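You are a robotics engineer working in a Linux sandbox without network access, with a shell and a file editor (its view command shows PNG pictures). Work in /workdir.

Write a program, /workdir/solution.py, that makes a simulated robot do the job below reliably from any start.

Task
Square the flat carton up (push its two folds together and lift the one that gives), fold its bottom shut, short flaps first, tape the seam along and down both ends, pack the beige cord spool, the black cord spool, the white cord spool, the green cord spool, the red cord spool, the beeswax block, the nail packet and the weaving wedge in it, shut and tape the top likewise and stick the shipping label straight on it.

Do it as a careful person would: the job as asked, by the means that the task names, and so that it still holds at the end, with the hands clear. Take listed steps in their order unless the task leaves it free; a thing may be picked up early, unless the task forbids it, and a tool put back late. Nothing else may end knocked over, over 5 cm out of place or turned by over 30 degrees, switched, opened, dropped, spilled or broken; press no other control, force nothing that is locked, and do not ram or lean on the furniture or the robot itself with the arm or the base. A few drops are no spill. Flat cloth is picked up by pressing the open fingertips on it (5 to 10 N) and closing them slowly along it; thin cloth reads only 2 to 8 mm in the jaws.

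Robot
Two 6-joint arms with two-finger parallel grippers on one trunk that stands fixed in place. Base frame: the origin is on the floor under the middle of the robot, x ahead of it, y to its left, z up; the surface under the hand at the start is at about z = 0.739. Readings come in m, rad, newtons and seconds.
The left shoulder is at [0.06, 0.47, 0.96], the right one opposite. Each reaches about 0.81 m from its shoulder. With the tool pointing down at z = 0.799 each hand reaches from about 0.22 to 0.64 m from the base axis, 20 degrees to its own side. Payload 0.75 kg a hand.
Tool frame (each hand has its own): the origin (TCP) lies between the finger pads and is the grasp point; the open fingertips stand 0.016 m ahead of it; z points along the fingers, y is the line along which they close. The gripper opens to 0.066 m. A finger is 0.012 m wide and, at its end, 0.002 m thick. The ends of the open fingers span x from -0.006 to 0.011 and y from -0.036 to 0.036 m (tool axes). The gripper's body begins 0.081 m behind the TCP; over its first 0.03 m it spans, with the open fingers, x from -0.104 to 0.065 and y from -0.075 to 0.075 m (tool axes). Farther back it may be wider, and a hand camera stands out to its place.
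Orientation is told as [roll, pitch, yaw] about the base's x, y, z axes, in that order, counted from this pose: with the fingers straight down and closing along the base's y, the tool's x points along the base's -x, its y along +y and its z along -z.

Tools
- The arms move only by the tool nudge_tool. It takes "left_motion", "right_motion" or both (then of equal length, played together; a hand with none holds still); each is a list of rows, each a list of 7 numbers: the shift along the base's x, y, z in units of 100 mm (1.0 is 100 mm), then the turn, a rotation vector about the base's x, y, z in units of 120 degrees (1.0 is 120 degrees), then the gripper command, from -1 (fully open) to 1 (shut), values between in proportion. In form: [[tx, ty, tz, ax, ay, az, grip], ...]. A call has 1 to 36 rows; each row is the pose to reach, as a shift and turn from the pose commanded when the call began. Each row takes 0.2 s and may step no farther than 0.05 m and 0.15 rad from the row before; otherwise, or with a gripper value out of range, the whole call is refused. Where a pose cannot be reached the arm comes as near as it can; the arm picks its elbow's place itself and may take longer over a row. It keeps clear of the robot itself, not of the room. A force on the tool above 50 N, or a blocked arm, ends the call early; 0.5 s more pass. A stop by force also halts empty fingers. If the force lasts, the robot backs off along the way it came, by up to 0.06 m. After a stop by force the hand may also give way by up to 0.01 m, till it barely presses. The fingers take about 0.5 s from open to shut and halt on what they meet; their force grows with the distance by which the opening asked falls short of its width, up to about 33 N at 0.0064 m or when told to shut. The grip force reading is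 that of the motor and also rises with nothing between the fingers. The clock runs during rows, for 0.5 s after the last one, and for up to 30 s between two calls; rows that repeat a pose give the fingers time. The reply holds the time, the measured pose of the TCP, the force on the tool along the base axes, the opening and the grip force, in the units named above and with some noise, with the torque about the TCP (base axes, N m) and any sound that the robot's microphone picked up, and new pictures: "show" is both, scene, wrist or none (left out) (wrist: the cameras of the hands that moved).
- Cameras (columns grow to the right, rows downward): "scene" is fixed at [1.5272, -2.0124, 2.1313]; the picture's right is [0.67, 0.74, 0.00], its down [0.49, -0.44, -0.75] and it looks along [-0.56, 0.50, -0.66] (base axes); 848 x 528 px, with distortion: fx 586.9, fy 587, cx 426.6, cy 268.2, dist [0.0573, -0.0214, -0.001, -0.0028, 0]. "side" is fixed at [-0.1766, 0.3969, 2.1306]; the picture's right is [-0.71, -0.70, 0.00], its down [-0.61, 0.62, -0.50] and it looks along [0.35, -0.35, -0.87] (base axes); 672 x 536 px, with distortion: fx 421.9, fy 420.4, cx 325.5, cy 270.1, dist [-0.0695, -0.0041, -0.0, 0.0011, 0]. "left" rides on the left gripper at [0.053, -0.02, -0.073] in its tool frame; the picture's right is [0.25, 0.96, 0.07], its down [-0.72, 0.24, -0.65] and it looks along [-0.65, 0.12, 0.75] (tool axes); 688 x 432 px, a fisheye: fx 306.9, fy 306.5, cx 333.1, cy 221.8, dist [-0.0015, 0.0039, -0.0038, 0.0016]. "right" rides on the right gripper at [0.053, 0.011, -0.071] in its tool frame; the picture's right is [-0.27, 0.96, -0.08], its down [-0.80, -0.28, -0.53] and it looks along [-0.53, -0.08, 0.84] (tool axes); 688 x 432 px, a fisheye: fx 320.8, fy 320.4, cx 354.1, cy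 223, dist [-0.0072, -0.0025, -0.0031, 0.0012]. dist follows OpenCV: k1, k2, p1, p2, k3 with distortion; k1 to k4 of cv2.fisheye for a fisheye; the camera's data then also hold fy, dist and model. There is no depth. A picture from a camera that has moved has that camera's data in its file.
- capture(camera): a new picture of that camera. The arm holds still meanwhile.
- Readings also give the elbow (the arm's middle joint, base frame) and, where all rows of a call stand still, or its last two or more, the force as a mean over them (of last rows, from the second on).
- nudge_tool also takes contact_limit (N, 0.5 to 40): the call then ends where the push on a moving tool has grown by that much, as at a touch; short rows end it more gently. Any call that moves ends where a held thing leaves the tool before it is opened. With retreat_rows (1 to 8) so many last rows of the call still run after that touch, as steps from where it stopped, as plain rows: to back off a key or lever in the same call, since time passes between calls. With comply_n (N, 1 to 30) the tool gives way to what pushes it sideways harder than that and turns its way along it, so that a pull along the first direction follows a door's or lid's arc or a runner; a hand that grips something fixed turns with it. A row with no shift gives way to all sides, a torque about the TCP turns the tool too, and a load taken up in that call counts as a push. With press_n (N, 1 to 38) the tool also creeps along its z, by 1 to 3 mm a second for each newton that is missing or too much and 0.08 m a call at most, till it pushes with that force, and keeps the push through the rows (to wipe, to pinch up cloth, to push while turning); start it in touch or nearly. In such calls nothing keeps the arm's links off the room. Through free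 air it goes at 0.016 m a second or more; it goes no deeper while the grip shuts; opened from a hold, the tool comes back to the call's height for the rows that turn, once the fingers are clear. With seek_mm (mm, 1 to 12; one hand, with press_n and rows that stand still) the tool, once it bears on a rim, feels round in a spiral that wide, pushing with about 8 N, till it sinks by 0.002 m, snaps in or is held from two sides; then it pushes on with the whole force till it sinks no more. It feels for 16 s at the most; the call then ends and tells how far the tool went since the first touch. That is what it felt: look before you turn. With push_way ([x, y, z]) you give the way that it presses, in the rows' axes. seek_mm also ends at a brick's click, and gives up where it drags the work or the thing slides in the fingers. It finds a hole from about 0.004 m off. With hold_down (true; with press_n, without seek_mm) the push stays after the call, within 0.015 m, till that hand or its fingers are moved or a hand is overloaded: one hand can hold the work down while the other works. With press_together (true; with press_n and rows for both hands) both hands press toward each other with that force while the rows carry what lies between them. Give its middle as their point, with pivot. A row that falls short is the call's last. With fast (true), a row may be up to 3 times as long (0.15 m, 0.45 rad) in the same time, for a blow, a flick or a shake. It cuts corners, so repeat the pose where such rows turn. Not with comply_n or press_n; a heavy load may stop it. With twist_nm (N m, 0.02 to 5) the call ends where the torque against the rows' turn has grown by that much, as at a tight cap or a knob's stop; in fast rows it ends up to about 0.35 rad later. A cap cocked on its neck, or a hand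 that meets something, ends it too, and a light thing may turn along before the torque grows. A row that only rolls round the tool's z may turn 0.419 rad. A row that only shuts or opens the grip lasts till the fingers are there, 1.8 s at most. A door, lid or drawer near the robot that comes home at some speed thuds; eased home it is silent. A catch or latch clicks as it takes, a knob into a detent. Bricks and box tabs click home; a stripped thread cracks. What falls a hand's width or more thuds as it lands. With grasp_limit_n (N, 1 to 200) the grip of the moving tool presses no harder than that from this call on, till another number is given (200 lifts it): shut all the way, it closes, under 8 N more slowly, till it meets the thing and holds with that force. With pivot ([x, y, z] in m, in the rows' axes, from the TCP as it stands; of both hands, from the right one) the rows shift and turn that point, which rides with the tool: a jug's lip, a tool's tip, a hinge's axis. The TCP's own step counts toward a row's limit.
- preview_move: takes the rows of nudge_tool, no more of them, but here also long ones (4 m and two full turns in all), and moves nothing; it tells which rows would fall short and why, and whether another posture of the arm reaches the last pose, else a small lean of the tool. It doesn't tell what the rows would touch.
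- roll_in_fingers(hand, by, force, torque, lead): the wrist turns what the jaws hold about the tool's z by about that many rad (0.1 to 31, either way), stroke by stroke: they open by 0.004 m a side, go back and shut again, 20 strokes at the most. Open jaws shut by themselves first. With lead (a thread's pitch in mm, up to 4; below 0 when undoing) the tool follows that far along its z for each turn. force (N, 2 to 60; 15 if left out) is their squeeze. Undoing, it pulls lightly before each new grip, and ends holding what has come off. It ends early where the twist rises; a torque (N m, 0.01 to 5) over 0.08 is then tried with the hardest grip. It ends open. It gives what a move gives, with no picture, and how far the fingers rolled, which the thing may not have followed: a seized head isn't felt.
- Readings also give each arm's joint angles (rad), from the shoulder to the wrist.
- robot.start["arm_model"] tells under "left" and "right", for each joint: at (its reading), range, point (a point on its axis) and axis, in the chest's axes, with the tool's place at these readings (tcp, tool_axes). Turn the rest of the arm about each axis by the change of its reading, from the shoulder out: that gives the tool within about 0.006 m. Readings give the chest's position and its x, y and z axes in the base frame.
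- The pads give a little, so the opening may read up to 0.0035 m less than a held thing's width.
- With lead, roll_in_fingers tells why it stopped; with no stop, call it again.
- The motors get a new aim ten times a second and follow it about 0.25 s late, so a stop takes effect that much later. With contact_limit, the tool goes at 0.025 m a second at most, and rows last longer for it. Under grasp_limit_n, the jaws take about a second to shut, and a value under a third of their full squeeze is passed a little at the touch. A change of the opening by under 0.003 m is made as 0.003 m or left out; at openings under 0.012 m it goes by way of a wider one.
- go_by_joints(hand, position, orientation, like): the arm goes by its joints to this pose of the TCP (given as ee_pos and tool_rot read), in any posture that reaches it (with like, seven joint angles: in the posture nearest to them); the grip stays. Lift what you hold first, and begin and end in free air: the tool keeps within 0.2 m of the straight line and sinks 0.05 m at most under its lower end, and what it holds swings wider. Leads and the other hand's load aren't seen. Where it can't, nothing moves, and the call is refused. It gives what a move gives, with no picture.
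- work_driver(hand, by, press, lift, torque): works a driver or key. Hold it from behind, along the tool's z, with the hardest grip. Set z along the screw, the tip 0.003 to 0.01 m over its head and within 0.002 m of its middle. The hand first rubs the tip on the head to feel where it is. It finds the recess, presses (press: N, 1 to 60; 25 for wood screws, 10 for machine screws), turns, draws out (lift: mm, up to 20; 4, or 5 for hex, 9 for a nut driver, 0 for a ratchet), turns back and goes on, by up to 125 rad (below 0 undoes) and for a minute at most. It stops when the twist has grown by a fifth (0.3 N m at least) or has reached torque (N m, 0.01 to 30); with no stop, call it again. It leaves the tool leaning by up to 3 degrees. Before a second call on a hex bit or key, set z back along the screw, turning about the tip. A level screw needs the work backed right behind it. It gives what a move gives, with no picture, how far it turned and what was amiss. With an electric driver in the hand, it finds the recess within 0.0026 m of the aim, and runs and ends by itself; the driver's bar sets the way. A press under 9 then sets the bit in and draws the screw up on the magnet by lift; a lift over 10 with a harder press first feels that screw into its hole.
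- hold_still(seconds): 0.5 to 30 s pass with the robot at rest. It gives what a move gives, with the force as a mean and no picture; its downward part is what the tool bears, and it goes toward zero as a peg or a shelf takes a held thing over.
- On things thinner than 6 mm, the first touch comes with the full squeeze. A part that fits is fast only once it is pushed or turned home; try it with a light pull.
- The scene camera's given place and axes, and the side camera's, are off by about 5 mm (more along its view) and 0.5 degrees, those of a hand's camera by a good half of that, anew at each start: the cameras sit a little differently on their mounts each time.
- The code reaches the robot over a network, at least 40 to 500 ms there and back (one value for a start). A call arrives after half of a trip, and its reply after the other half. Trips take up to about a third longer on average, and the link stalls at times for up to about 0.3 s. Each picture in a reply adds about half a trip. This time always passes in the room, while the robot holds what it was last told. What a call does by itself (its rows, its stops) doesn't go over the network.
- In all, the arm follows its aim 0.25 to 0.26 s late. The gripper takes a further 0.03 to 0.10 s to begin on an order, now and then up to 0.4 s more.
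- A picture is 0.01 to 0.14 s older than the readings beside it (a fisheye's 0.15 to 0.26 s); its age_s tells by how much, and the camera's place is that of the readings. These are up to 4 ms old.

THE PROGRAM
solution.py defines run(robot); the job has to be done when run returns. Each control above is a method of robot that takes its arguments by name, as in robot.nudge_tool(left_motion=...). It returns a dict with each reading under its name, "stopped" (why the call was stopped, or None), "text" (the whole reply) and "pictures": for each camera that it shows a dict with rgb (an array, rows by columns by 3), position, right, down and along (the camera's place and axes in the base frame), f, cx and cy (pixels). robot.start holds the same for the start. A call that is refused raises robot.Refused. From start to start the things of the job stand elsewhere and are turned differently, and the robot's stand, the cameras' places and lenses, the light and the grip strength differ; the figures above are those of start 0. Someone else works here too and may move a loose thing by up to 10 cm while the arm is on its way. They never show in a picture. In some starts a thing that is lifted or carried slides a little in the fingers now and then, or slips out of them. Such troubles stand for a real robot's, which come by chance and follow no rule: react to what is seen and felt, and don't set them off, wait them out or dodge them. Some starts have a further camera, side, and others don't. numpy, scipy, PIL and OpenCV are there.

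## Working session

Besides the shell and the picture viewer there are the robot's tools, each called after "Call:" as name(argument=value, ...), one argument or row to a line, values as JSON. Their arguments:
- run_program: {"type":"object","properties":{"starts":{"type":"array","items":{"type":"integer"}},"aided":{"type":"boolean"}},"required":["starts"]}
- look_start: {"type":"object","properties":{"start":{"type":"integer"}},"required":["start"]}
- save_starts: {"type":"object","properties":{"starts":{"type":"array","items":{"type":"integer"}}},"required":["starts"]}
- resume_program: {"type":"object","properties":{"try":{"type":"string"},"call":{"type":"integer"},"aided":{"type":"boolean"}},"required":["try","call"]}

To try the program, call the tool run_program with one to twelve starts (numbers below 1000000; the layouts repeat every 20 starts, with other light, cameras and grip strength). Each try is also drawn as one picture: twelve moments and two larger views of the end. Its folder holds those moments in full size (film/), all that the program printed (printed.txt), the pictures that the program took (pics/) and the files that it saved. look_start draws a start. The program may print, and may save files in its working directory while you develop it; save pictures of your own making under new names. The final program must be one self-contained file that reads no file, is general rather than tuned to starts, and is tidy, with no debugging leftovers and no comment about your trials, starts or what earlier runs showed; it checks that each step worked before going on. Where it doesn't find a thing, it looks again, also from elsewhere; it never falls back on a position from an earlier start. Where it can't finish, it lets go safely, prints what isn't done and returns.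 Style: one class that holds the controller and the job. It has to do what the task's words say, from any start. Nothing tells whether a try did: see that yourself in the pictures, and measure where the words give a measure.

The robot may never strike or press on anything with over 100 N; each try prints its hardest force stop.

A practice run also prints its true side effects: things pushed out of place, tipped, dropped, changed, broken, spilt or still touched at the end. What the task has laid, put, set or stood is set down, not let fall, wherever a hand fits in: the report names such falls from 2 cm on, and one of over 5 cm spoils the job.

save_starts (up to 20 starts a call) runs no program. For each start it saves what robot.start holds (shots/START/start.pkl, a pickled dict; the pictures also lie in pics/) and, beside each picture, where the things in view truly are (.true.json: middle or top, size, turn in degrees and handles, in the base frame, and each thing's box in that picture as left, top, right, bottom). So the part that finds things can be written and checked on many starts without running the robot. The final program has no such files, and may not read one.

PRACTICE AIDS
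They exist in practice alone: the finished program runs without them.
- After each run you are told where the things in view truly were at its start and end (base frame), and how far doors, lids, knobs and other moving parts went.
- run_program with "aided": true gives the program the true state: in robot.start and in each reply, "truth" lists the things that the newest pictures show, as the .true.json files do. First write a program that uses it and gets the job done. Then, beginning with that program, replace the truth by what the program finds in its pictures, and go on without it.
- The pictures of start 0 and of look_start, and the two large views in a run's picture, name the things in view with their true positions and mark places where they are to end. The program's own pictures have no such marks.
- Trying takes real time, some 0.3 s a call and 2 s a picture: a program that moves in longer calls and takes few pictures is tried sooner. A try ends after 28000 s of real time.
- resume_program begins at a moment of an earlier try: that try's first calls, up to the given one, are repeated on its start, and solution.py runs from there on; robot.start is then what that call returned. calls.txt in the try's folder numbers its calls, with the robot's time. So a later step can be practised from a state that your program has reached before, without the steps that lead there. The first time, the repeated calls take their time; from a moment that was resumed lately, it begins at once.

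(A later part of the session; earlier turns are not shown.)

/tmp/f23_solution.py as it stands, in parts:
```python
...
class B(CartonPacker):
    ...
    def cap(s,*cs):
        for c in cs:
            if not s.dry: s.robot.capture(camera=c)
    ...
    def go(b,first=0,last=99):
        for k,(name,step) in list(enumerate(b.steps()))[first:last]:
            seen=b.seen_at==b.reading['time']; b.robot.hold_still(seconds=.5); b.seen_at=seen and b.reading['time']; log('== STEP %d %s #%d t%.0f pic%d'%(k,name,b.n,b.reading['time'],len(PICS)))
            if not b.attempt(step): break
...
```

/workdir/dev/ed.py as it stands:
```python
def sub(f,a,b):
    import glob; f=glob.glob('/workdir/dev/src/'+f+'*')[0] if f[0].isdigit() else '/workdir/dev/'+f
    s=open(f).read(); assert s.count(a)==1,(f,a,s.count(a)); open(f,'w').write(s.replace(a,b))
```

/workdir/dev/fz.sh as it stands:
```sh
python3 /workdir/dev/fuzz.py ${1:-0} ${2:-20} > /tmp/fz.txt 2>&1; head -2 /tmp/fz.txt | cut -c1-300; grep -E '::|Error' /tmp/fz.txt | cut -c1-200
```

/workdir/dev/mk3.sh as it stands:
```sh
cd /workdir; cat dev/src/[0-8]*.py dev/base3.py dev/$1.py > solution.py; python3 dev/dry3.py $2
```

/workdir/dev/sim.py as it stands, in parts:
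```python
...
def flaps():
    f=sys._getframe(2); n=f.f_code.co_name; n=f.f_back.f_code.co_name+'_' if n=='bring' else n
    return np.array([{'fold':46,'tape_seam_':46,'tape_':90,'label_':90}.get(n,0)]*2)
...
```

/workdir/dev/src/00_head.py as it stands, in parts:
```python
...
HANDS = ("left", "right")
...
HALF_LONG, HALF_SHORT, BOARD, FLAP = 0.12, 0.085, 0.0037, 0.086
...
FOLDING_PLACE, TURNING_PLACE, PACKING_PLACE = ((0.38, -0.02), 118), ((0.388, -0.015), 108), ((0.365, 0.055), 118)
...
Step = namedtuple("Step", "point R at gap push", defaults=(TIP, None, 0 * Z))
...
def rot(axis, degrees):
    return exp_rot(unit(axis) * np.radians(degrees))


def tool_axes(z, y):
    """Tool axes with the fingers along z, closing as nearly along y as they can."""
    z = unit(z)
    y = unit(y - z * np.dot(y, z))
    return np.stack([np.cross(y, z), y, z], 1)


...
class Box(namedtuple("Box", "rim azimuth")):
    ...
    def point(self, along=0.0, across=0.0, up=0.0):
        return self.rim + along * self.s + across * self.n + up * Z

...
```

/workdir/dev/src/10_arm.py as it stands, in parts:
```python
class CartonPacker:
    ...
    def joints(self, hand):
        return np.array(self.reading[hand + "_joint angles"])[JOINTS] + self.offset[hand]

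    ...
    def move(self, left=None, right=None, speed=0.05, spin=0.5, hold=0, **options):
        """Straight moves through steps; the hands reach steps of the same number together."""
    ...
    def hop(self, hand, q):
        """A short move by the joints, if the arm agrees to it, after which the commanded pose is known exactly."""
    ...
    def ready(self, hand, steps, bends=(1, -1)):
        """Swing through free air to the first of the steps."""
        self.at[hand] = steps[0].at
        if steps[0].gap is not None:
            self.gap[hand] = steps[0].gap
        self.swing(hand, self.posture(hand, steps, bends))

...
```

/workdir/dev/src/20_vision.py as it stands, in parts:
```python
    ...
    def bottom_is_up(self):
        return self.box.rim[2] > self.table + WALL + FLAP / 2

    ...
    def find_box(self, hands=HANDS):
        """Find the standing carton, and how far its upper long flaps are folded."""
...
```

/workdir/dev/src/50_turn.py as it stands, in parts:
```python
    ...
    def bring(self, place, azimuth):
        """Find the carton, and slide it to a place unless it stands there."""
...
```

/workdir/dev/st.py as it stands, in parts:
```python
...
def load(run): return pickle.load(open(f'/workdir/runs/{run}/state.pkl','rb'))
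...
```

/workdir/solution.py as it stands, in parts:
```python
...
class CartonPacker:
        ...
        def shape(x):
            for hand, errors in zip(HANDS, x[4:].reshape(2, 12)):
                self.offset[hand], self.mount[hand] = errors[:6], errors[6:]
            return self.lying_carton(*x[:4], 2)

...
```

```bash
cd /workdir && cp dev/final_v6.py solution.py; cat runs/109_start141/log.txt | cut -c1-170; ls runs/109_start141/pics/*.png; P=runs/109_start141/pics; python3 - <<'E'
import glob,cv2,numpy as np
F=sorted(glob.glob('/workdir/runs/109_start141/pics/*.png'))[-3:]
I=[cv2.imread(f) for f in F]; s=cv2.resize(I[2][170:300,340:500],None,fx=3.3,fy=3.3)
cv2.imwrite('/tmp/m.png',np.hstack([cv2.resize(i,(int(i.shape[1]*340/i.shape[0]),340)) for i in I[:2]+[s]]))
E
```

```text
rows 44 [array([ 0.859,  0.096,  1.659,  0.234,  1.082, -1.861])]
#5 l t1432 [0.306 0.131 0.986] e [0 1 0] [ 0.  -0.2 -0.1] F [0 1 2] gap66 q [ 0.9  0.1  1.7  0.2  1.1 -1.9]
rows 22 [array([ 0.37 ,  0.544,  1.24 ,  0.574,  1.451, -0.209])]
#6 r t1437 [ 0.456 -0.162  0.96 ] e [-1  0 -1] [-0.1 -0.1  0.1] F [-8 -4  0] gap66 q [ 0.4  0.5  1.2  0.6  1.5 -0.2]
rows 5 [array([ 0.873,  0.253,  1.765,  0.275,  0.826, -1.92 ]), array([ 0.41 ,  0.621,  1.339,  0.6  ,  1.286, -0.272])]
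#7 l t1438 [0.315 0.112 0.894] e [0 0 0] [ 0.1 -0.   0.1] F [ 0 -1  2] gap66 q [ 0.9  0.3  1.8  0.3  0.8 -1.9]
#7 r t1438 [ 0.449 -0.143  0.893] e [ 1  0 -3] [-0.2  0.2 -0. ] F [1 0 2] gap66 q [ 0.4  0.6  1.3  0.6  1.3 -0.3]
   TEXT #8: stopped in row 10 (left hand): the force on the tool passed its limit at 53 N (the readings are from after the stop); the commanded pose is now the measured o
rows 11 [array([ 0.883,  0.37 ,  1.582,  0.243,  0.953, -1.85 ]), array([ 0.454,  0.619,  1.364,  0.608,  1.23 , -0.235])]
#8 l t1441 [0.327 0.09  0.892] e [0 0 0] [0. 0. 0.] F [-1  3  7] gap66 q [ 0.9  0.4  1.6  0.2  1.  -1.8]
#8 r t1441 [ 0.44  -0.124  0.887] e [0 0 0] [0. 0. 0.] F [-1 -1  0] gap66 q [ 0.5  0.6  1.4  0.6  1.2 -0.2]
TROUBLE #8 [('fold_short_flaps', 955), ('move', 455), ('p', 1626)] Trouble('stopped in row 10 (left hand): the force on the tool passed its limit at 53 N (the readings ar
END 11
runs/109_start141/pics/662_right.png
runs/109_start141/pics/671_left.png
runs/109_start141/pics/672_right.png
runs/109_start141/pics/673_scene.png
```

View /tmp/m.png

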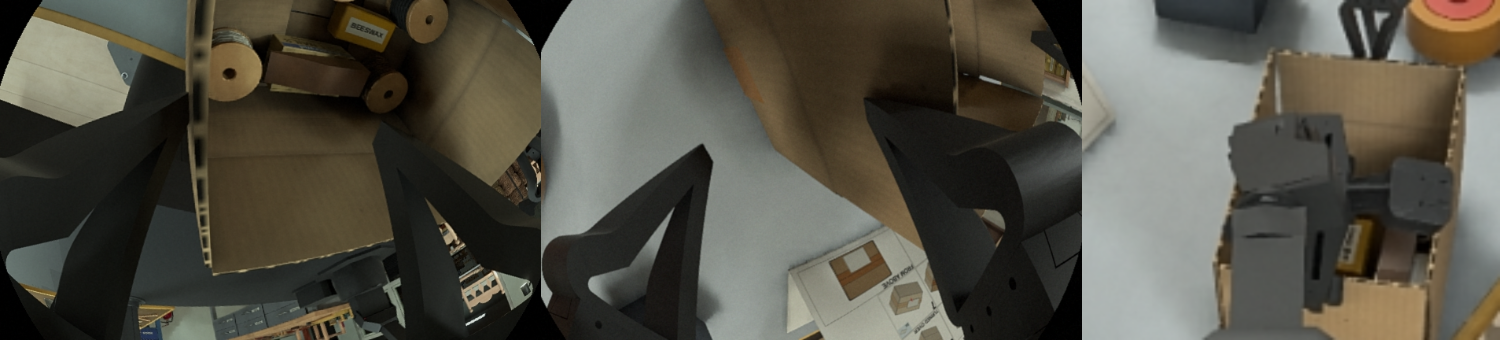

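```bash
cd /workdir; python3 - <<'E'
import sys; sys.path.insert(0,'/workdir/dev')
from ed import sub
sub('40','''    def fold_short_flaps(self):
''','''    def spread_long_flaps(self):
        """Ease the long flaps outward, as one that leans in a little bars the way of the short ones."""
        box = self.box
        steps = [Step(box.point(0.02, across, FLAP + up), rot(box.n, -20) @ tool_axes(-Z, -box.s), gap=0)
                 for across, up in ((0, 0.06), (0, -0.018), (HALF_SHORT, -0.018), (-HALF_SHORT, -0.018), (0, -0.018), (0, 0.06))]
        self.ready("left", steps)
        for step in steps[1:]:
            self.move(left=step, speed=0.06); self.cap('right'); self.dbg()
        self.find_box()

    def fold_short_flaps(self):
''')
sub('40','''        self.bring(*FOLDING_PLACE)
''','''        self.bring(*FOLDING_PLACE)
        if self.flaps.max() < 30 and (self.failures or not self.bottom_is_up()):
            self.spread_long_flaps()
''')
E
cat > dev/h4.py <<'E'
def exp(b):
    if b.dry: return
    b.robot.hold_still(seconds=.5); b.__dict__.update(pickle.load(open('/workdir/dev/s141.pkl','rb')))
    for h in HANDS: b.aim[h]=b.joints(h); b.hop(h,b.aim[h])
    b.go(13,14)
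E
sh dev/mk3.sh h4 0; cat dev/final.py | cut -c1-200
```

```text
dry END 0

# builds the self-contained solution.py from dev/src
import re,glob,ast
s=''.join(open(f).read().rstrip('\n')+'\n\n' for f in sorted(glob.glob('/workdir/dev/src/[0-8]*.py')))
s=s.replace('class CartonPacker:\n\n','class CartonPacker:\n')
s=re.sub(r'\n\n\n(    \S)',r'\n\n\1',s)
s=s.replace('log(self.grip("right", 0, hold=5, grasp_limit_n=200))','self.grip("right", 0, hold=5, grasp_limit_n=200)').replace('; self.view("right")\n','\n')
s=s.replace('  self.dbg(); ','  ')
s=re.sub(r'; (log\(|log\.__dict__|self\.(dbg|troll|inbox|tlabel)\().*','',s)
s=re.sub(r'\n +log\(.*','',s)
s=s.replace('self.note(trouble)','print(f"Trouble: {trouble}")')
s+='\ndef run(robot):\n    CartonPacker(robot).work()\n'
assert not re.search(r'(?<![\w.])log\(|dbg|troll|inbox|tlabel|\.note',s),[l for l in s.split('\n') if re.search(r'(?<![\w.])log\(|dbg|troll|inbox|tlabel|\.note',l)]
tree=ast.parse(s); names=[n.id for n in ast.walk(tree) if isinstance(n,ast.Name)]+[n.attr for n in ast.walk(tree) if isinstance(n,ast.Attribute)]
defs=[n.name for n in ast.walk(tree) if isinstance(n,(ast.FunctionDef,ast.alias))]
print('unused',[d for d in defs if d not in names and d not in('run','__init__','numpy')],[n for n in set(names) if n.isupper() and names.count(n)==1 and not hasattr(__import__('cv2'),n)],'lines',s.co
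open('/workdir/solution.py','w').write(s)
```

Call:
resume_program(
  try="107_start141",
  call=603,
  aided=true,
)

```text
start 141: the program ran to its end; ended at 1606 s after 76 calls; force stops 0; side effects: none; picture: runs/110_start141/film.png
truly, at the start (base frame, m): flat carton middle [0.407, 0.149, 0.74], turned -83.0 degrees; beige cord spool middle [0.403, 0.549, 0.758], turned -68.0 degrees; flat carton inside top [0.363, 0.143, 0.826], turned -83.0 degrees; black cord spool middle [0.303, 0.372, 0.758], turned -58.0 degrees; white cord spool middle [0.389, 0.441, 0.758], turned -18.0 degrees; green cord spool middle [0.403, 0.374, 0.758], turned 76.0 degrees; red cord spool middle [0.668, 0.443, 0.758], turned 150.0 degrees; beeswax block middle [0.477, 0.328, 0.75], turned -76.0 degrees; nail packet middle [0.533, 0.479, 0.754], turned -126.0 degrees; weaving wedge middle [0.568, 0.336, 0.748], turned -125.0 degrees; shipping label middle [0.706, -0.262, 0.813], turned -66.0 degrees; flat carton back bottom flap middle [0.335, -0.031, 0.749], turned to 0.0 degrees (shut 90.0, open 0.0); flat carton front bottom flap middle [0.314, 0.137, 0.74], turned to 0.0 degrees (shut 90.0, open 0.0); flat carton back wall middle [0.428, -0.02, 0.749], turned to 178.0 degrees (shut 90.0, open 0.0); flat carton left bottom flap middle [0.314, 0.173, 0.747], turned to 0.0 degrees (shut 90.0, open 0.0); flat carton left wall middle [0.403, 0.184, 0.747], turned to 2.0 degrees (shut 90.0, open 0.0)
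truly, at the end (base frame, m): flat carton middle [0.457, 0.03, 0.79], turned -62.0 degrees; beige cord spool middle [0.373, -0.11, 0.765], turned -118.0 degrees; black cord spool middle [0.458, -0.07, 0.765], turned -57.0 degrees; green cord spool middle [0.382, 0.083, 0.765], turned 14.0 degrees; red cord spool middle [0.42, 0.027, 0.764], turned 81.0 degrees; beeswax block middle [0.401, -0.041, 0.757], turned -64.0 degrees; weaving wedge middle [0.339, -0.025, 0.785], turned 118.0 degrees; shipping label middle [0.706, -0.262, 0.813], turned -66.0 degrees; flat carton right top flap middle [0.417, -0.083, 0.838], turned to 88.9 degrees (shut 90.0, open 0.0); flat carton back top flap middle [0.336, -0.041, 0.868], turned to 51.1 degrees (shut 90.0, open 0.0); flat carton front top flap middle [0.428, 0.015, 0.869], turned to 50.3 degrees (shut 90.0, open 0.0); flat carton left top flap middle [0.346, 0.057, 0.838], turned to 88.9 degrees (shut 90.0, open 0.0); flat carton right wall middle [0.439, -0.121, 0.79], turned to 87.7 degrees (shut 90.0, open 0.0); flat carton left wall middle [0.325, 0.095, 0.79], turned to 87.7 degrees (shut 90.0, open 0.0); flat carton back wall middle [0.307, -0.057, 0.79], turned to 92.3 degrees (shut 90.0, open 0.0); red tape gun middle [0.461, -0.365, 0.767], turned 9.0 degrees
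truly, parts that move: flat carton back bottom flap turns from 90 (shut) to 0 (open) degrees: 0 at the start, 0 to 0 on the way, 0 at the end; flat carton front bottom flap turns from 90 (shut) to 0 (open) degrees: 0 at the start, 0 to 0 on the way, 0 at the end; flat carton back wall turns from 90 (shut) to 0 (open) degrees: 178 at the start, 92.3 to 178 on the way, 92.3 at the end; flat carton left bottom flap turns from 90 (shut) to 0 (open) degrees: 0 at the start, 0 to 89.7 on the way, 89.7 at the end; flat carton left wall turns from 90 (shut) to 0 (open) degrees: 2 at the start, 2 to 87.7 on the way, 87.7 at the end; flat carton right top flap turns from 90 (shut) to 0 (open) degrees: 1.5 at the start, 1.5 to 96.5 on the way, 88.9 at the end; flat carton left top flap turns from 90 (shut) to 0 (open) degrees: 1.5 at the start, 1.5 to 95.8 on the way, 88.9 at the end; flat carton back top flap turns from 90 (shut) to 0 (open) degrees: 2.7 at the start, -3.9 to 87.4 on the way, 51.1 at the end
```

```bash
cd /workdir && grep "^#" runs/110_start141/log.txt | cut -c1-170
```

```text
#16 L737 l [1 0 2] r [ 0  0 -1] 90 [0.38, -0.01, 0.746] -62.0 bT=3 fT=1 lT=2 rT=2 rW=88
#20 L941 l [-1 -2 -3] r [ 0  0 -1] 90 [0.38, -0.01, 0.746] -62.0 bT=3 bW=92 fT=1 lT=2 rT=2
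#22 L941 l [-4 -2 -1] r [ 0  0 -1] 90 [0.38, -0.01, 0.746] -62.0 bT=3 fT=-2 lT=2 lW=88 rT=2
#24 L941 l [ 9  5 -4] r [ 0  0 -1] 90 [0.38, -0.01, 0.746] -62.0 bT=-4 bW=92 fT=-1 lT=2 rT=2
#26 L941 l [0 1 1] r [ 0  0 -1] 90 [0.38, -0.01, 0.746] -62.0 bW=92 fT=-1 lT=2 rT=2
#28 L941 l [ 2  1 -5] r [ 0  0 -1] 90 [0.38, -0.01, 0.746] -62.0 bW=92 fT=-1 lT=2 rT=2
#40 L737 l [-1  2  0] r [-1  0 -2] 90 [0.38, -0.01, 0.746] -62.0 fT=-1 lT=2 rT=2 rW=88
#45 L967 l [0 2 0] r [ 1 -3 -3] 90 [0.38, -0.01, 0.746] -62.0 fT=-1 lT=35 rT=39 rW=88
#46 L968 l [0 0 0] r [0 0 0] 90 [0.38, -0.01, 0.746] -62.0 fT=-1 lT=96 rT=96 rW=88
#53 L737 l [ 0 -1  1] r [-1  0  0] 90 [0.38, -0.01, 0.746] -62.0 bW=92 fT=-1 lT=95 rT=92
#55 L995 l [ 1 -1  1] r [-1  0 -2] 90 [0.38, -0.01, 0.746] -62.0 bT=42 bW=92 fT=-1 lT=95 rT=92
#56 L997 l [ 0  1 -4] r [-1  0 -2] 90 [0.38, -0.01, 0.746] -62.0 bT=42 fT=-1 lT=84 rT=89 rW=88
#57 L1000 l [ 0  1 -4] r [ 0  0 -5] 90 [0.38, -0.01, 0.746] -62.0 bT=87 fT=-1 rW=88
#60 L1007 l [-2  0 -1] r [ 0  0 -6] 90 [0.38, -0.01, 0.746] -62.0 bT=87 fT=47 rW=88
#61 L1008 l [-2  0 -1] r [ 0  0 -1] 90 [0.38, -0.01, 0.746] -62.0 bT=51 fT=47 lT=89 lW=88 rT=89
#62 L1009 l [10  5  0] r [-1  0 -1] 90 [0.38, -0.01, 0.746] -62.0 bT=79 fT=86 lW=88
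#63 L1010 l [10  5  0] r [-1  0 -1] 90 [0.38, -0.01, 0.746] -62.0 bT=80 fT=86 lW=88
#64 L1011 l [ 1  0 -4] r [-1  0 -1] 90 [0.38, -0.01, 0.746] -62.0 bT=51 fT=50 lT=89 lW=88 rT=89
#76 L737 l [0 1 1] r [ 1 -2  0] 90 None None bT=51 bW=92 fT=50 lT=89 lW=88 rT=89 rW=88
```

```bash
cd /workdir && python3 - <<'E'
import sys; sys.path.insert(0,'/workdir/dev')
from ed import sub
sub('40','''        box = self.box
        steps = [Step(box.point(0.02, across''','''        box, wide = self.box, HALF_SHORT + 0.008
        steps = [Step(box.point(0.02, across''')
sub('40','(HALF_SHORT, -0.018), (-HALF_SHORT, -0.018)','(wide, -0.018), (-wide, -0.018)')
sub('40',"speed=0.06); self.cap('right'); self.dbg()","speed=0.06)")
E
sh dev/fz.sh; python3 dev/final.py; cp solution.py dev/final_v7.py; cp -r dev/src dev/old/src_v7; diff dev/final_v6.py dev/final_v7.py
```

```text
unused [] [] lines 1542 longest 150 semicolons 0
927a928,929
>         if self.flaps.max() < 30 and (self.failures or not self.bottom_is_up()):
>             self.spread_long_flaps()
931a934,943
> 
>     def spread_long_flaps(self):
>         """Ease the long flaps outward, as one that leans in a little bars the way of the short ones."""
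>         box, wide = self.box, HALF_SHORT + 0.008
>         steps = [Step(box.point(0.02, across, FLAP + up), rot(box.n, -20) @ tool_axes(-Z, -box.s), gap=0)
>                  for across, up in ((0, 0.06), (0, -0.018), (wide, -0.018), (-wide, -0.018), (0, -0.018), (0, 0.06))]
>         self.ready("left", steps)
>         for step in steps[1:]:
>             self.move(left=step, speed=0.06)
>         self.find_box()
```

Call:
run_program(
  starts=[142,143,144,145,146,147],
)

```text
start 142: the program ran to its end; ended at 2322 s after 926 calls; force stops 0; side effects: none; picture: runs/111_start142/film.png
truly, at the start (base frame, m): flat carton middle [0.433, 0.137, 0.74], turned -85.0 degrees; beige cord spool middle [0.271, 0.438, 0.76], turned -102.0 degrees; flat carton inside top [0.389, 0.133, 0.827], turned -85.0 degrees; black cord spool middle [0.302, 0.352, 0.76], turned -36.0 degrees; white cord spool middle [0.383, 0.455, 0.76], turned 33.0 degrees; green cord spool middle [0.412, 0.342, 0.76], turned 84.0 degrees; red cord spool middle [0.45, 0.45, 0.76], turned 97.0 degrees; beeswax block middle [0.571, 0.39, 0.75], turned 93.0 degrees; nail packet middle [0.496, 0.368, 0.754], turned 106.0 degrees; weaving wedge middle [0.524, 0.504, 0.748], turned -103.0 degrees; shipping label middle [0.616, -0.234, 0.813], turned -85.0 degrees; flat carton back bottom flap middle [0.354, -0.04, 0.75], turned to 0.0 degrees (shut 90.0, open 0.0); flat carton front bottom flap middle [0.34, 0.129, 0.74], turned to 0.0 degrees (shut 90.0, open 0.0); flat carton left bottom flap middle [0.341, 0.164, 0.747], turned to 0.0 degrees (shut 90.0, open 0.0); flat carton right bottom flap middle [0.361, -0.075, 0.743], turned to -0.0 degrees (shut 90.0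, open 0.0); flat carton back wall middle [0.448, -0.032, 0.75], turned to 178.0 degrees (shut 90.0, open 0.0)
truly, at the end (base frame, m): flat carton middle [0.435, 0.097, 0.791], turned -35.0 degrees; beige cord spool middle [0.42, -0.063, 0.767], turned -37.0 degrees; flat carton inside top [0.385, 0.027, 0.746], turned -35.0 degrees; black cord spool middle [0.481, 0.022, 0.768], turned 10.0 degrees; white cord spool middle [0.299, 0.037, 0.768], turned 7.0 degrees; green cord spool middle [0.355, 0.119, 0.768], turned 26.0 degrees; red cord spool middle [0.409, 0.078, 0.766], turned 67.0 degrees; beeswax block middle [0.425, 0.006, 0.757], turned 143.0 degrees; nail packet middle [0.358, -0.008, 0.76], turned 141.0 degrees; weaving wedge middle [0.359, -0.004, 0.785], turned 141.0 degrees; shipping label middle [0.616, -0.234, 0.813], turned -85.0 degrees; red tape gun middle [0.481, -0.364, 0.767], turned 14.0 degrees
truly, parts that move: flat carton back bottom flap turns from 90 (shut) to 0 (open) degrees: 0 at the start, -1.1 to 90.3 on the way, 90.1 at the end; flat carton front bottom flap turns from 90 (shut) to 0 (open) degrees: 0 at the start, 0 to 90.3 on the way, 90.1 at the end; flat carton left bottom flap turns from 90 (shut) to 0 (open) degrees: 0 at the start, 0 to 97.9 on the way, 89.7 at the end; flat carton right bottom flap turns from 90 (shut) to 0 (open) degrees: -0 at the start, -0 to 96.8 on the way, 89.7 at the end; flat carton back wall turns from 90 (shut) to 0 (open) degrees: 178 at the start, 45 to 178 on the way, 92.2 at the end; flat carton left wall turns from 90 (shut) to 0 (open) degrees: 2 at the start, 2 to 135 on the way, 87.8 at the end; flat carton back top flap turns from 90 (shut) to 0 (open) degrees: 0 at the start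, -4.2 to 86.8 on the way, 50.3 at the end; flat carton front top flap turns from 90 (shut) to 0 (open) degrees: 0 at the start, -6.3 to 87.4 on the way, 50.4 at the end
Trouble: the green cord spool is not where it was
Trouble: the carton does not slide to its place
Trouble: the carton does not slide to its place
Trouble: the carton does not slide to its place
Trouble: the carton does not slide to its place
Not done: tape the top, stick the label on

start 143: the program ran to its end; ended at 3416 s after 1333 calls; force stops 0; side effects: none; picture: runs/111_start143/film.png
truly, at the start (base frame, m): flat carton middle [0.458, 0.104, 0.744], turned -97.0 degrees; beige cord spool middle [0.557, 0.399, 0.763], turned -100.0 degrees; flat carton inside top [0.414, 0.11, 0.831], turned -97.0 degrees; black cord spool middle [0.459, 0.385, 0.763], turned -62.0 degrees; white cord spool middle [0.329, 0.388, 0.763], turned 26.0 degrees; green cord spool middle [0.421, 0.277, 0.763], turned 36.0 degrees; red cord spool middle [0.537, 0.479, 0.763], turned 126.0 degrees; beeswax block middle [0.622, 0.322, 0.754], turned 97.0 degrees; nail packet middle [0.423, 0.511, 0.758], turned 27.0 degrees; weaving wedge middle [0.517, 0.281, 0.753], turned 91.0 degrees; shipping label middle [0.635, -0.277, 0.818], turned -101.0 degrees; flat carton back bottom flap middle [0.343, -0.052, 0.754], turned to 0.0 degrees (shut 90.0, open 0.0); flat carton front bottom flap middle [0.365, 0.116, 0.744], turned to 0.0 degrees (shut 90.0, open 0.0); flat carton left bottom flap middle [0.373, 0.15, 0.751], turned to 0.0 degrees (shut 90.0, open 0.0); flat carton back wall middle [0.436, -0.064, 0.754], turned to 178.0 degrees (shut 90.0, open 0.0); flat carton left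 wall middle [0.462, 0.139, 0.751], turned to 2.0 degrees (shut 90.0, open 0.0)
truly, at the end (base frame, m): flat carton middle [0.479, 0.008, 0.795], turned -69.0 degrees; beige cord spool middle [0.394, -0.126, 0.77], turned 154.0 degrees; flat carton inside top [0.398, -0.023, 0.75], turned -69.0 degrees; black cord spool middle [0.476, -0.093, 0.77], turned -141.0 degrees; white cord spool middle [0.328, 0.043, 0.77], turned -29.0 degrees; green cord spool middle [0.412, 0.073, 0.77], turned -25.0 degrees; red cord spool middle [0.443, 0.009, 0.768], turned 60.0 degrees; beeswax block middle [0.424, -0.061, 0.761], turned 106.0 degrees; nail packet middle [0.362, -0.034, 0.764], turned -69.0 degrees; weaving wedge middle [0.365, -0.038, 0.79], turned 115.0 degrees; shipping label middle [0.364, -0.042, 0.847], turned 21.0 degrees; flat carton back top flap middle [0.359, -0.043, 0.845], turned to 90.2 degrees (shut 90.0, open 0.0); flat carton left top flap middle [0.371, 0.049, 0.842], turned to 89.9 degrees (shut 90.0, open 0.0); flat carton right top flap middle [0.426, -0.099, 0.842], turned to 89.9 degrees (shut 90.0, open 0.0); flat carton left wall middle [0.355, 0.089, 0.795], turned to 88.4 degrees (shut 90.0, open 0.0); flat carton back wall middle [0.318, -0.058, 0.795], turned to 91.6 degrees (shut 90.0, open 0.0)
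truly, parts that move: flat carton back bottom flap turns from 90 (shut) to 0 (open) degrees: 0 at the start, 0 to 90.3 on the way, 90 at the end; flat carton front bottom flap turns from 90 (shut) to 0 (open) degrees: 0 at the start, 0 to 90.3 on the way, 90 at the end; flat carton left bottom flap turns from 90 (shut) to 0 (open) degrees: 0 at the start, 0 to 99.4 on the way, 89.7 at the end; flat carton back wall turns from 90 (shut) to 0 (open) degrees: 178 at the start, 45 to 178 on the way, 91.6 at the end; flat carton left wall turns from 90 (shut) to 0 (open) degrees: 2 at the start, 2 to 135 on the way, 88.4 at the end; flat carton right bottom flap turns from 90 (shut) to 0 (open) degrees: -0 at the start, -0 to 98.9 on the way, 89.7 at the end; flat carton back top flap turns from 90 (shut) to 0 (open) degrees: 0 at the start, -5.1 to 90.3 on the way, 90.2 at the end; flat carton front top flap turns from 90 (shut) to 0 (open) degrees: 0 at the start, -4.4 to 90.3 on the way, 90.1 at the end
Trouble: the tape does not run along the seam and down both ends
Trouble: the tape does not run along the seam and down both ends
Trouble: the tape does not run along the seam and down both ends
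Trouble: the tape does not run along the seam and down both ends

start 144: the program ran to its end; ended at 2016 s after 835 calls; force stops 0; side effects: none; picture: runs/111_start144/film.png
truly, at the start (base frame, m): flat carton middle [0.46, 0.073, 0.732], turned -108.0 degrees; beige cord spool middle [0.586, 0.422, 0.753], turned -78.0 degrees; flat carton inside top [0.417, 0.087, 0.819], turned -108.0 degrees; black cord spool middle [0.453, 0.315, 0.753], turned -35.0 degrees; white cord spool middle [0.36, 0.3, 0.753], turned 12.0 degrees; green cord spool middle [0.477, 0.423, 0.753], turned 86.0 degrees; red cord spool middle [0.365, 0.484, 0.753], turned 112.0 degrees; beeswax block middle [0.697, 0.434, 0.743], turned 111.0 degrees; nail packet middle [0.56, 0.25, 0.745], turned 82.0 degrees; weaving wedge middle [0.647, 0.249, 0.741], turned -84.0 degrees; shipping label middle [0.68, -0.277, 0.806], turned -112.0 degrees; flat carton back bottom flap middle [0.318, -0.059, 0.742], turned to 0.0 degrees (shut 90.0, open 0.0); flat carton front bottom flap middle [0.37, 0.102, 0.732], turned to 0.0 degrees (shut 90.0, open 0.0); flat carton left bottom flap middle [0.385, 0.134, 0.739], turned to 0.0 degrees (shut 90.0, open 0.0); flat carton back wall middle [0.407, -0.088, 0.742], turned to 178.0 degrees (shut 90.0, open 0.0); flat carton left wall middle [0.47, 0.107, 0.739], turned to 2.0 degrees (shut 90.0, open 0.0)
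truly, at the end (base frame, m): flat carton middle [0.466, 0.012, 0.783], turned -70.0 degrees; beige cord spool middle [0.373, -0.105, 0.76], turned -160.0 degrees; flat carton inside top [0.384, -0.017, 0.738], turned -70.0 degrees; black cord spool middle [0.456, -0.077, 0.76], turned -114.0 degrees; white cord spool middle [0.316, 0.046, 0.76], turned -29.0 degrees; green cord spool middle [0.396, 0.077, 0.76], turned 7.0 degrees; red cord spool middle [0.436, 0.012, 0.758], turned 49.0 degrees; beeswax block middle [0.406, -0.054, 0.75], turned 104.0 degrees; nail packet middle [0.344, -0.029, 0.75], turned 109.0 degrees; weaving wedge middle [0.345, -0.038, 0.774], turned -75.0 degrees; shipping label middle [0.35, -0.036, 0.836], turned 20.0 degrees; flat carton left top flap middle [0.359, 0.055, 0.83], turned to 89.9 degrees (shut 90.0, open 0.0); flat carton back top flap middle [0.344, -0.036, 0.834], turned to 90.2 degrees (shut 90.0, open 0.0); flat carton right top flap middle [0.411, -0.094, 0.83], turned to 89.9 degrees (shut 90.0, open 0.0); flat carton left wall middle [0.343, 0.095, 0.783], turned to 88.6 degrees (shut 90.0, open 0.0); flat carton front top flap middle [0.425, -0.003, 0.834], turned to 90.1 degrees (shut 90.0, open 0.0)
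truly, parts that move: flat carton back bottom flap turns from 90 (shut) to 0 (open) degrees: 0 at the start, 0 to 90.3 on the way, 90.1 at the end; flat carton front bottom flap turns from 90 (shut) to 0 (open) degrees: 0 at the start, -0.1 to 90.3 on the way, 90 at the end; flat carton left bottom flap turns from 90 (shut) to 0 (open) degrees: 0 at the start, 0 to 106.8 on the way, 89.7 at the end; flat carton back wall turns from 90 (shut) to 0 (open) degrees: 178 at the start, 45 to 178 on the way, 91.4 at the end; flat carton left wall turns from 90 (shut) to 0 (open) degrees: 2 at the start, 2 to 135 on the way, 88.6 at the end; flat carton right bottom flap turns from 90 (shut) to 0 (open) degrees: -0 at the start, -0 to 96.6 on the way, 89.7 at the end; flat carton back top flap turns from 90 (shut) to 0 (open) degrees: 0 at the start, -5.7 to 90.3 on the way, 90.2 at the end; flat carton front top flap turns from 90 (shut) to 0 (open) degrees: 0 at the start, -4.1 to 90.3 on the way, 90.1 at the end
Trouble: stopped in row 6 (left hand): the held thing left the tool; the commanded pose is now the measured one

start 145: the program ran to its end; ended at 1776 s after 732 calls; force stops 0; side effects: nail packet was let fall 2 cm into its place; picture: runs/111_start145/film.png
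truly, at the start (base frame, m): flat carton middle [0.446, 0.099, 0.738], turned -93.0 degrees; beige cord spool middle [0.321, 0.315, 0.758], turned -113.0 degrees; flat carton inside top [0.401, 0.101, 0.825], turned -93.0 degrees; black cord spool middle [0.41, 0.343, 0.758], turned -51.0 degrees; white cord spool middle [0.437, 0.405, 0.758], turned -8.0 degrees; green cord spool middle [0.336, 0.425, 0.758], turned 80.0 degrees; red cord spool middle [0.534, 0.445, 0.758], turned 127.0 degrees; beeswax block middle [0.635, 0.436, 0.749], turned -79.0 degrees; nail packet middle [0.541, 0.335, 0.751], turned -75.0 degrees; weaving wedge middle [0.604, 0.311, 0.746], turned -87.0 degrees; shipping label middle [0.576, -0.293, 0.811], turned -93.0 degrees; flat carton back bottom flap middle [0.343, -0.066, 0.748], turned to 0.0 degrees (shut 90.0, open 0.0); flat carton front bottom flap middle [0.352, 0.103, 0.738], turned to 0.0 degrees (shut 90.0, open 0.0); flat carton left bottom flap middle [0.358, 0.138, 0.745], turned to 0.0 degrees (shut 90.0, open 0.0); flat carton back wall middle [0.437, -0.071, 0.748], turned to 178.0 degrees (shut 90.0, open 0.0); flat carton left wall middle [0.447, 0.134, 0.745], turned to 2.0 degrees (shut 90.0, open 0.0)
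truly, at the end (base frame, m): beige cord spool middle [0.371, -0.101, 0.765], turned -126.0 degrees; flat carton inside top [0.387, -0.018, 0.744], turned -71.0 degrees; black cord spool middle [0.456, -0.075, 0.765], turned -156.0 degrees; white cord spool middle [0.316, 0.059, 0.765], turned -60.0 degrees; green cord spool middle [0.399, 0.087, 0.765], turned 27.0 degrees; red cord spool middle [0.423, 0.018, 0.763], turned 58.0 degrees; beeswax block middle [0.403, -0.038, 0.755], turned -81.0 degrees; nail packet middle [0.351, -0.023, 0.756], turned -70.0 degrees; weaving wedge middle [0.349, -0.018, 0.781], turned -73.0 degrees; shipping label middle [0.35, -0.038, 0.841], turned 19.0 degrees; flat carton left top flap middle [0.362, 0.057, 0.835], turned to 89.9 degrees (shut 90.0, open 0.0); flat carton back top flap middle [0.346, -0.032, 0.839], turned to 90.2 degrees (shut 90.0, open 0.0); flat carton right top flap middle [0.413, -0.092, 0.835], turned to 89.9 degrees (shut 90.0, open 0.0); flat carton left wall middle [0.348, 0.098, 0.789], turned to 89.9 degrees (shut 90.0, open 0.0); flat carton back wall middle [0.305, -0.046, 0.788], turned to 90.1 degrees (shut 90.0, open 0.0); flat carton front top flap middle [0.429, -0.004, 0.839], turned to 90.1 degrees (shut 90.0, open 0.0)
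truly, parts that move: flat carton back bottom flap turns from 90 (shut) to 0 (open) degrees: 0 at the start, 0 to 90.3 on the way, 90 at the end; flat carton front bottom flap turns from 90 (shut) to 0 (open) degrees: 0 at the start, 0 to 90.3 on the way, 90 at the end; flat carton left bottom flap turns from 90 (shut) to 0 (open) degrees: 0 at the start, 0 to 100 on the way, 89.7 at the end; flat carton back wall turns from 90 (shut) to 0 (open) degrees: 178 at the start, 45 to 178 on the way, 90.1 at the end; flat carton left wall turns from 90 (shut) to 0 (open) degrees: 2 at the start, 2 to 135 on the way, 89.9 at the end; flat carton right bottom flap turns from 90 (shut) to 0 (open) degrees: -0 at the start, -0 to 96.8 on the way, 89.7 at the end; flat carton back top flap turns from 90 (shut) to 0 (open) degrees: 0 at the start, -1.6 to 90.3 on the way, 90.2 at the end; flat carton front top flap turns from 90 (shut) to 0 (open) degrees: 0 at the start, -1.1 to 90.3 on the way, 90.1 at the end

start 146: the program ran to its end; ended at 2169 s after 813 calls; force stops 0; side effects: none; picture: runs/111_start146/film.png
truly, at the start (base frame, m): flat carton middle [0.43, 0.1, 0.745], turned -98.0 degrees; beige cord spool middle [0.445, 0.257, 0.766], turned -73.0 degrees; flat carton inside top [0.386, 0.106, 0.832], turned -98.0 degrees; black cord spool middle [0.634, 0.38, 0.766], turned -57.0 degrees; white cord spool middle [0.326, 0.384, 0.766], turned -23.0 degrees; green cord spool middle [0.354, 0.302, 0.766], turned 70.0 degrees; red cord spool middle [0.39, 0.479, 0.766], turned 118.0 degrees; beeswax block middle [0.535, 0.261, 0.755], turned -103.0 degrees; nail packet middle [0.502, 0.406, 0.759], turned -1.0 degrees; weaving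 wedge middle [0.615, 0.241, 0.754], turned -91.0 degrees; shipping label middle [0.484, -0.301, 0.818], turned -101.0 degrees; flat carton back bottom flap middle [0.314, -0.056, 0.755], turned to 0.0 degrees (shut 90.0, open 0.0); flat carton back wall middle [0.407, -0.068, 0.755], turned to 178.0 degrees (shut 90.0, open 0.0); flat carton right bottom flap middle [0.314, -0.091, 0.748], turned to -0.0 degrees (shut 90.0, open 0.0); flat carton front bottom flap middle [0.337, 0.113, 0.745], turned to 0.0 degrees (shut 90.0, open 0.0); flat carton left bottom flap middle [0.345, 0.147, 0.752], turned to 0.0 degrees (shut 90.0, open 0.0)
truly, at the end (base frame, m): beige cord spool middle [0.375, -0.106, 0.773], turned -84.0 degrees; flat carton inside top [0.39, -0.018, 0.751], turned -71.0 degrees; black cord spool middle [0.461, -0.08, 0.773], turned -117.0 degrees; green cord spool middle [0.408, 0.075, 0.773], turned 1.0 degrees; red cord spool middle [0.437, 0.012, 0.771], turned 70.0 degrees; beeswax block middle [0.409, -0.057, 0.762], turned 107.0 degrees; nail packet middle [0.35, -0.029, 0.764], turned -72.0 degrees; shipping label middle [0.357, -0.036, 0.848], turned 19.0 degrees; flat carton left top flap middle [0.366, 0.055, 0.843], turned to 89.9 degrees (shut 90.0, open 0.0); flat carton back top flap middle [0.35, -0.035, 0.846], turned to 90.1 degrees (shut 90.0, open 0.0); flat carton right top flap middle [0.415, -0.094, 0.843], turned to 89.9 degrees (shut 90.0, open 0.0); flat carton left wall middle [0.352, 0.096, 0.796], turned to 88.8 degrees (shut 90.0, open 0.0); flat carton front top flap middle [0.432, -0.004, 0.846], turned to 90.1 degrees (shut 90.0, open 0.0); flat carton back wall middle [0.309, -0.049, 0.796], turned to 91.2 degrees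 (shut 90.0, open 0.0); flat carton right wall middle [0.43, -0.135, 0.796], turned to 88.8 degrees (shut 90.0, open 0.0)
truly, parts that move: flat carton back bottom flap turns from 90 (shut) to 0 (open) degrees: 0 at the start, 0 to 90.3 on the way, 90 at the end; flat carton back wall turns from 90 (shut) to 0 (open) degrees: 178 at the start, 45 to 178 on the way, 91.2 at the end; flat carton right bottom flap turns from 90 (shut) to 0 (open) degrees: -0 at the start, -0 to 97.6 on the way, 89.7 at the end; flat carton front bottom flap turns from 90 (shut) to 0 (open) degrees: 0 at the start, 0 to 90.3 on the way, 90 at the end; flat carton left bottom flap turns from 90 (shut) to 0 (open) degrees: 0 at the start, 0 to 98.2 on the way, 89.7 at the end; flat carton left wall turns from 90 (shut) to 0 (open) degrees: 2 at the start, 2 to 135 on the way, 88.8 at the end; flat carton back top flap turns from 90 (shut) to 0 (open) degrees: 0 at the start, -6.1 to 90.3 on the way, 90.1 at the end; flat carton front top flap turns from 90 (shut) to 0 (open) degrees: 0 at the start, -4.7 to 90.3 on the way, 90.1 at the end
Trouble: the red cord spool is not where it was

start 147: the program ran to its end; ended at 1991 s after 827 calls; force stops 0; side effects: none; picture: runs/111_start147/film.png
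truly, at the start (base frame, m): flat carton middle [0.447, 0.066, 0.745], turned -96.0 degrees; beige cord spool middle [0.379, 0.359, 0.765], turned -93.0 degrees; flat carton inside top [0.403, 0.071, 0.831], turned -96.0 degrees; black cord spool middle [0.476, 0.272, 0.765], turned -45.0 degrees; white cord spool middle [0.536, 0.366, 0.765], turned -4.0 degrees; green cord spool middle [0.334, 0.305, 0.765], turned 31.0 degrees; red cord spool middle [0.453, 0.342, 0.765], turned 115.0 degrees; beeswax block middle [0.568, 0.27, 0.754], turned -69.0 degrees; nail packet middle [0.666, 0.356, 0.757], turned -61.0 degrees; weaving wedge middle [0.636, 0.19, 0.753], turned -95.0 degrees; shipping label middle [0.557, -0.332, 0.818], turned -96.0 degrees; flat carton back bottom flap middle [0.336, -0.093, 0.755], turned to 0.0 degrees (shut 90.0, open 0.0); flat carton right bottom flap middle [0.337, -0.129, 0.748], turned to -0.0 degrees (shut 90.0, open 0.0); flat carton front bottom flap middle [0.354, 0.076, 0.745], turned to 0.0 degrees (shut 90.0, open 0.0); flat carton back wall middle [0.43, -0.103, 0.755], turned to 178.0 degrees (shut 90.0, open 0.0); flat carton left bottom flap middle [0.361, 0.11, 0.752], turned to 0.0 degrees (shut 90.0, open 0.0)
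truly, at the end (base frame, m): beige cord spool middle [0.371, -0.1, 0.772], turned -92.0 degrees; flat carton inside top [0.38, -0.01, 0.751], turned -68.0 degrees; black cord spool middle [0.456, -0.071, 0.772], turned -52.0 degrees; white cord spool middle [0.31, 0.052, 0.772], turned -81.0 degrees; green cord spool middle [0.393, 0.087, 0.772], turned -50.0 degrees; red cord spool middle [0.429, 0.025, 0.77], turned 65.0 degrees; beeswax block middle [0.4, -0.045, 0.761], turned -68.0 degrees; nail packet middle [0.345, -0.027, 0.764], turned -69.0 degrees; weaving wedge middle [0.345, -0.032, 0.788], turned -68.0 degrees; shipping label middle [0.346, -0.029, 0.848], turned 22.0 degrees; flat carton back top flap middle [0.34, -0.027, 0.846], turned to 90.2 degrees (shut 90.0, open 0.0); flat carton left top flap middle [0.352, 0.062, 0.842], turned to 89.9 degrees (shut 90.0, open 0.0); flat carton right top flap middle [0.409, -0.084, 0.842], turned to 89.9 degrees (shut 90.0, open 0.0); flat carton left wall middle [0.335, 0.102, 0.795], turned to 89.7 degrees (shut 90.0, open 0.0); flat carton back wall middle [0.3, -0.043, 0.795], turned to 90.3 degrees (shut 90.0, open 0.0); flat carton front top flap middle [0.421, 0.006, 0.846], turned to 90.1 degrees (shut 90.0, open 0.0)
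truly, parts that move: flat carton back bottom flap turns from 90 (shut) to 0 (open) degrees: 0 at the start, 0 to 90.3 on the way, 90.1 at the end; flat carton right bottom flap turns from 90 (shut) to 0 (open) degrees: -0 at the start, -0 to 99.1 on the way, 89.7 at the end; flat carton front bottom flap turns from 90 (shut) to 0 (open) degrees: 0 at the start, 0 to 90.3 on the way, 90 at the end; flat carton back wall turns from 90 (shut) to 0 (open) degrees: 178 at the start, 45 to 178 on the way, 90.3 at the end; flat carton left bottom flap turns from 90 (shut) to 0 (open) degrees: 0 at the start, 0 to 99.3 on the way, 89.7 at the end; flat carton left wall turns from 90 (shut) to 0 (open) degrees: 2 at the start, 2 to 135 on the way, 89.7 at the end; flat carton back top flap turns from 90 (shut) to 0 (open) degrees: 0 at the start, -4.6 to 90.3 on the way, 90.2 at the end; flat carton front top flap turns from 90 (shut) to 0 (open) degrees: 0 at the start, -4.2 to 90.3 on the way, 90.1 at the end
Trouble: the beeswax block is not where it was
```

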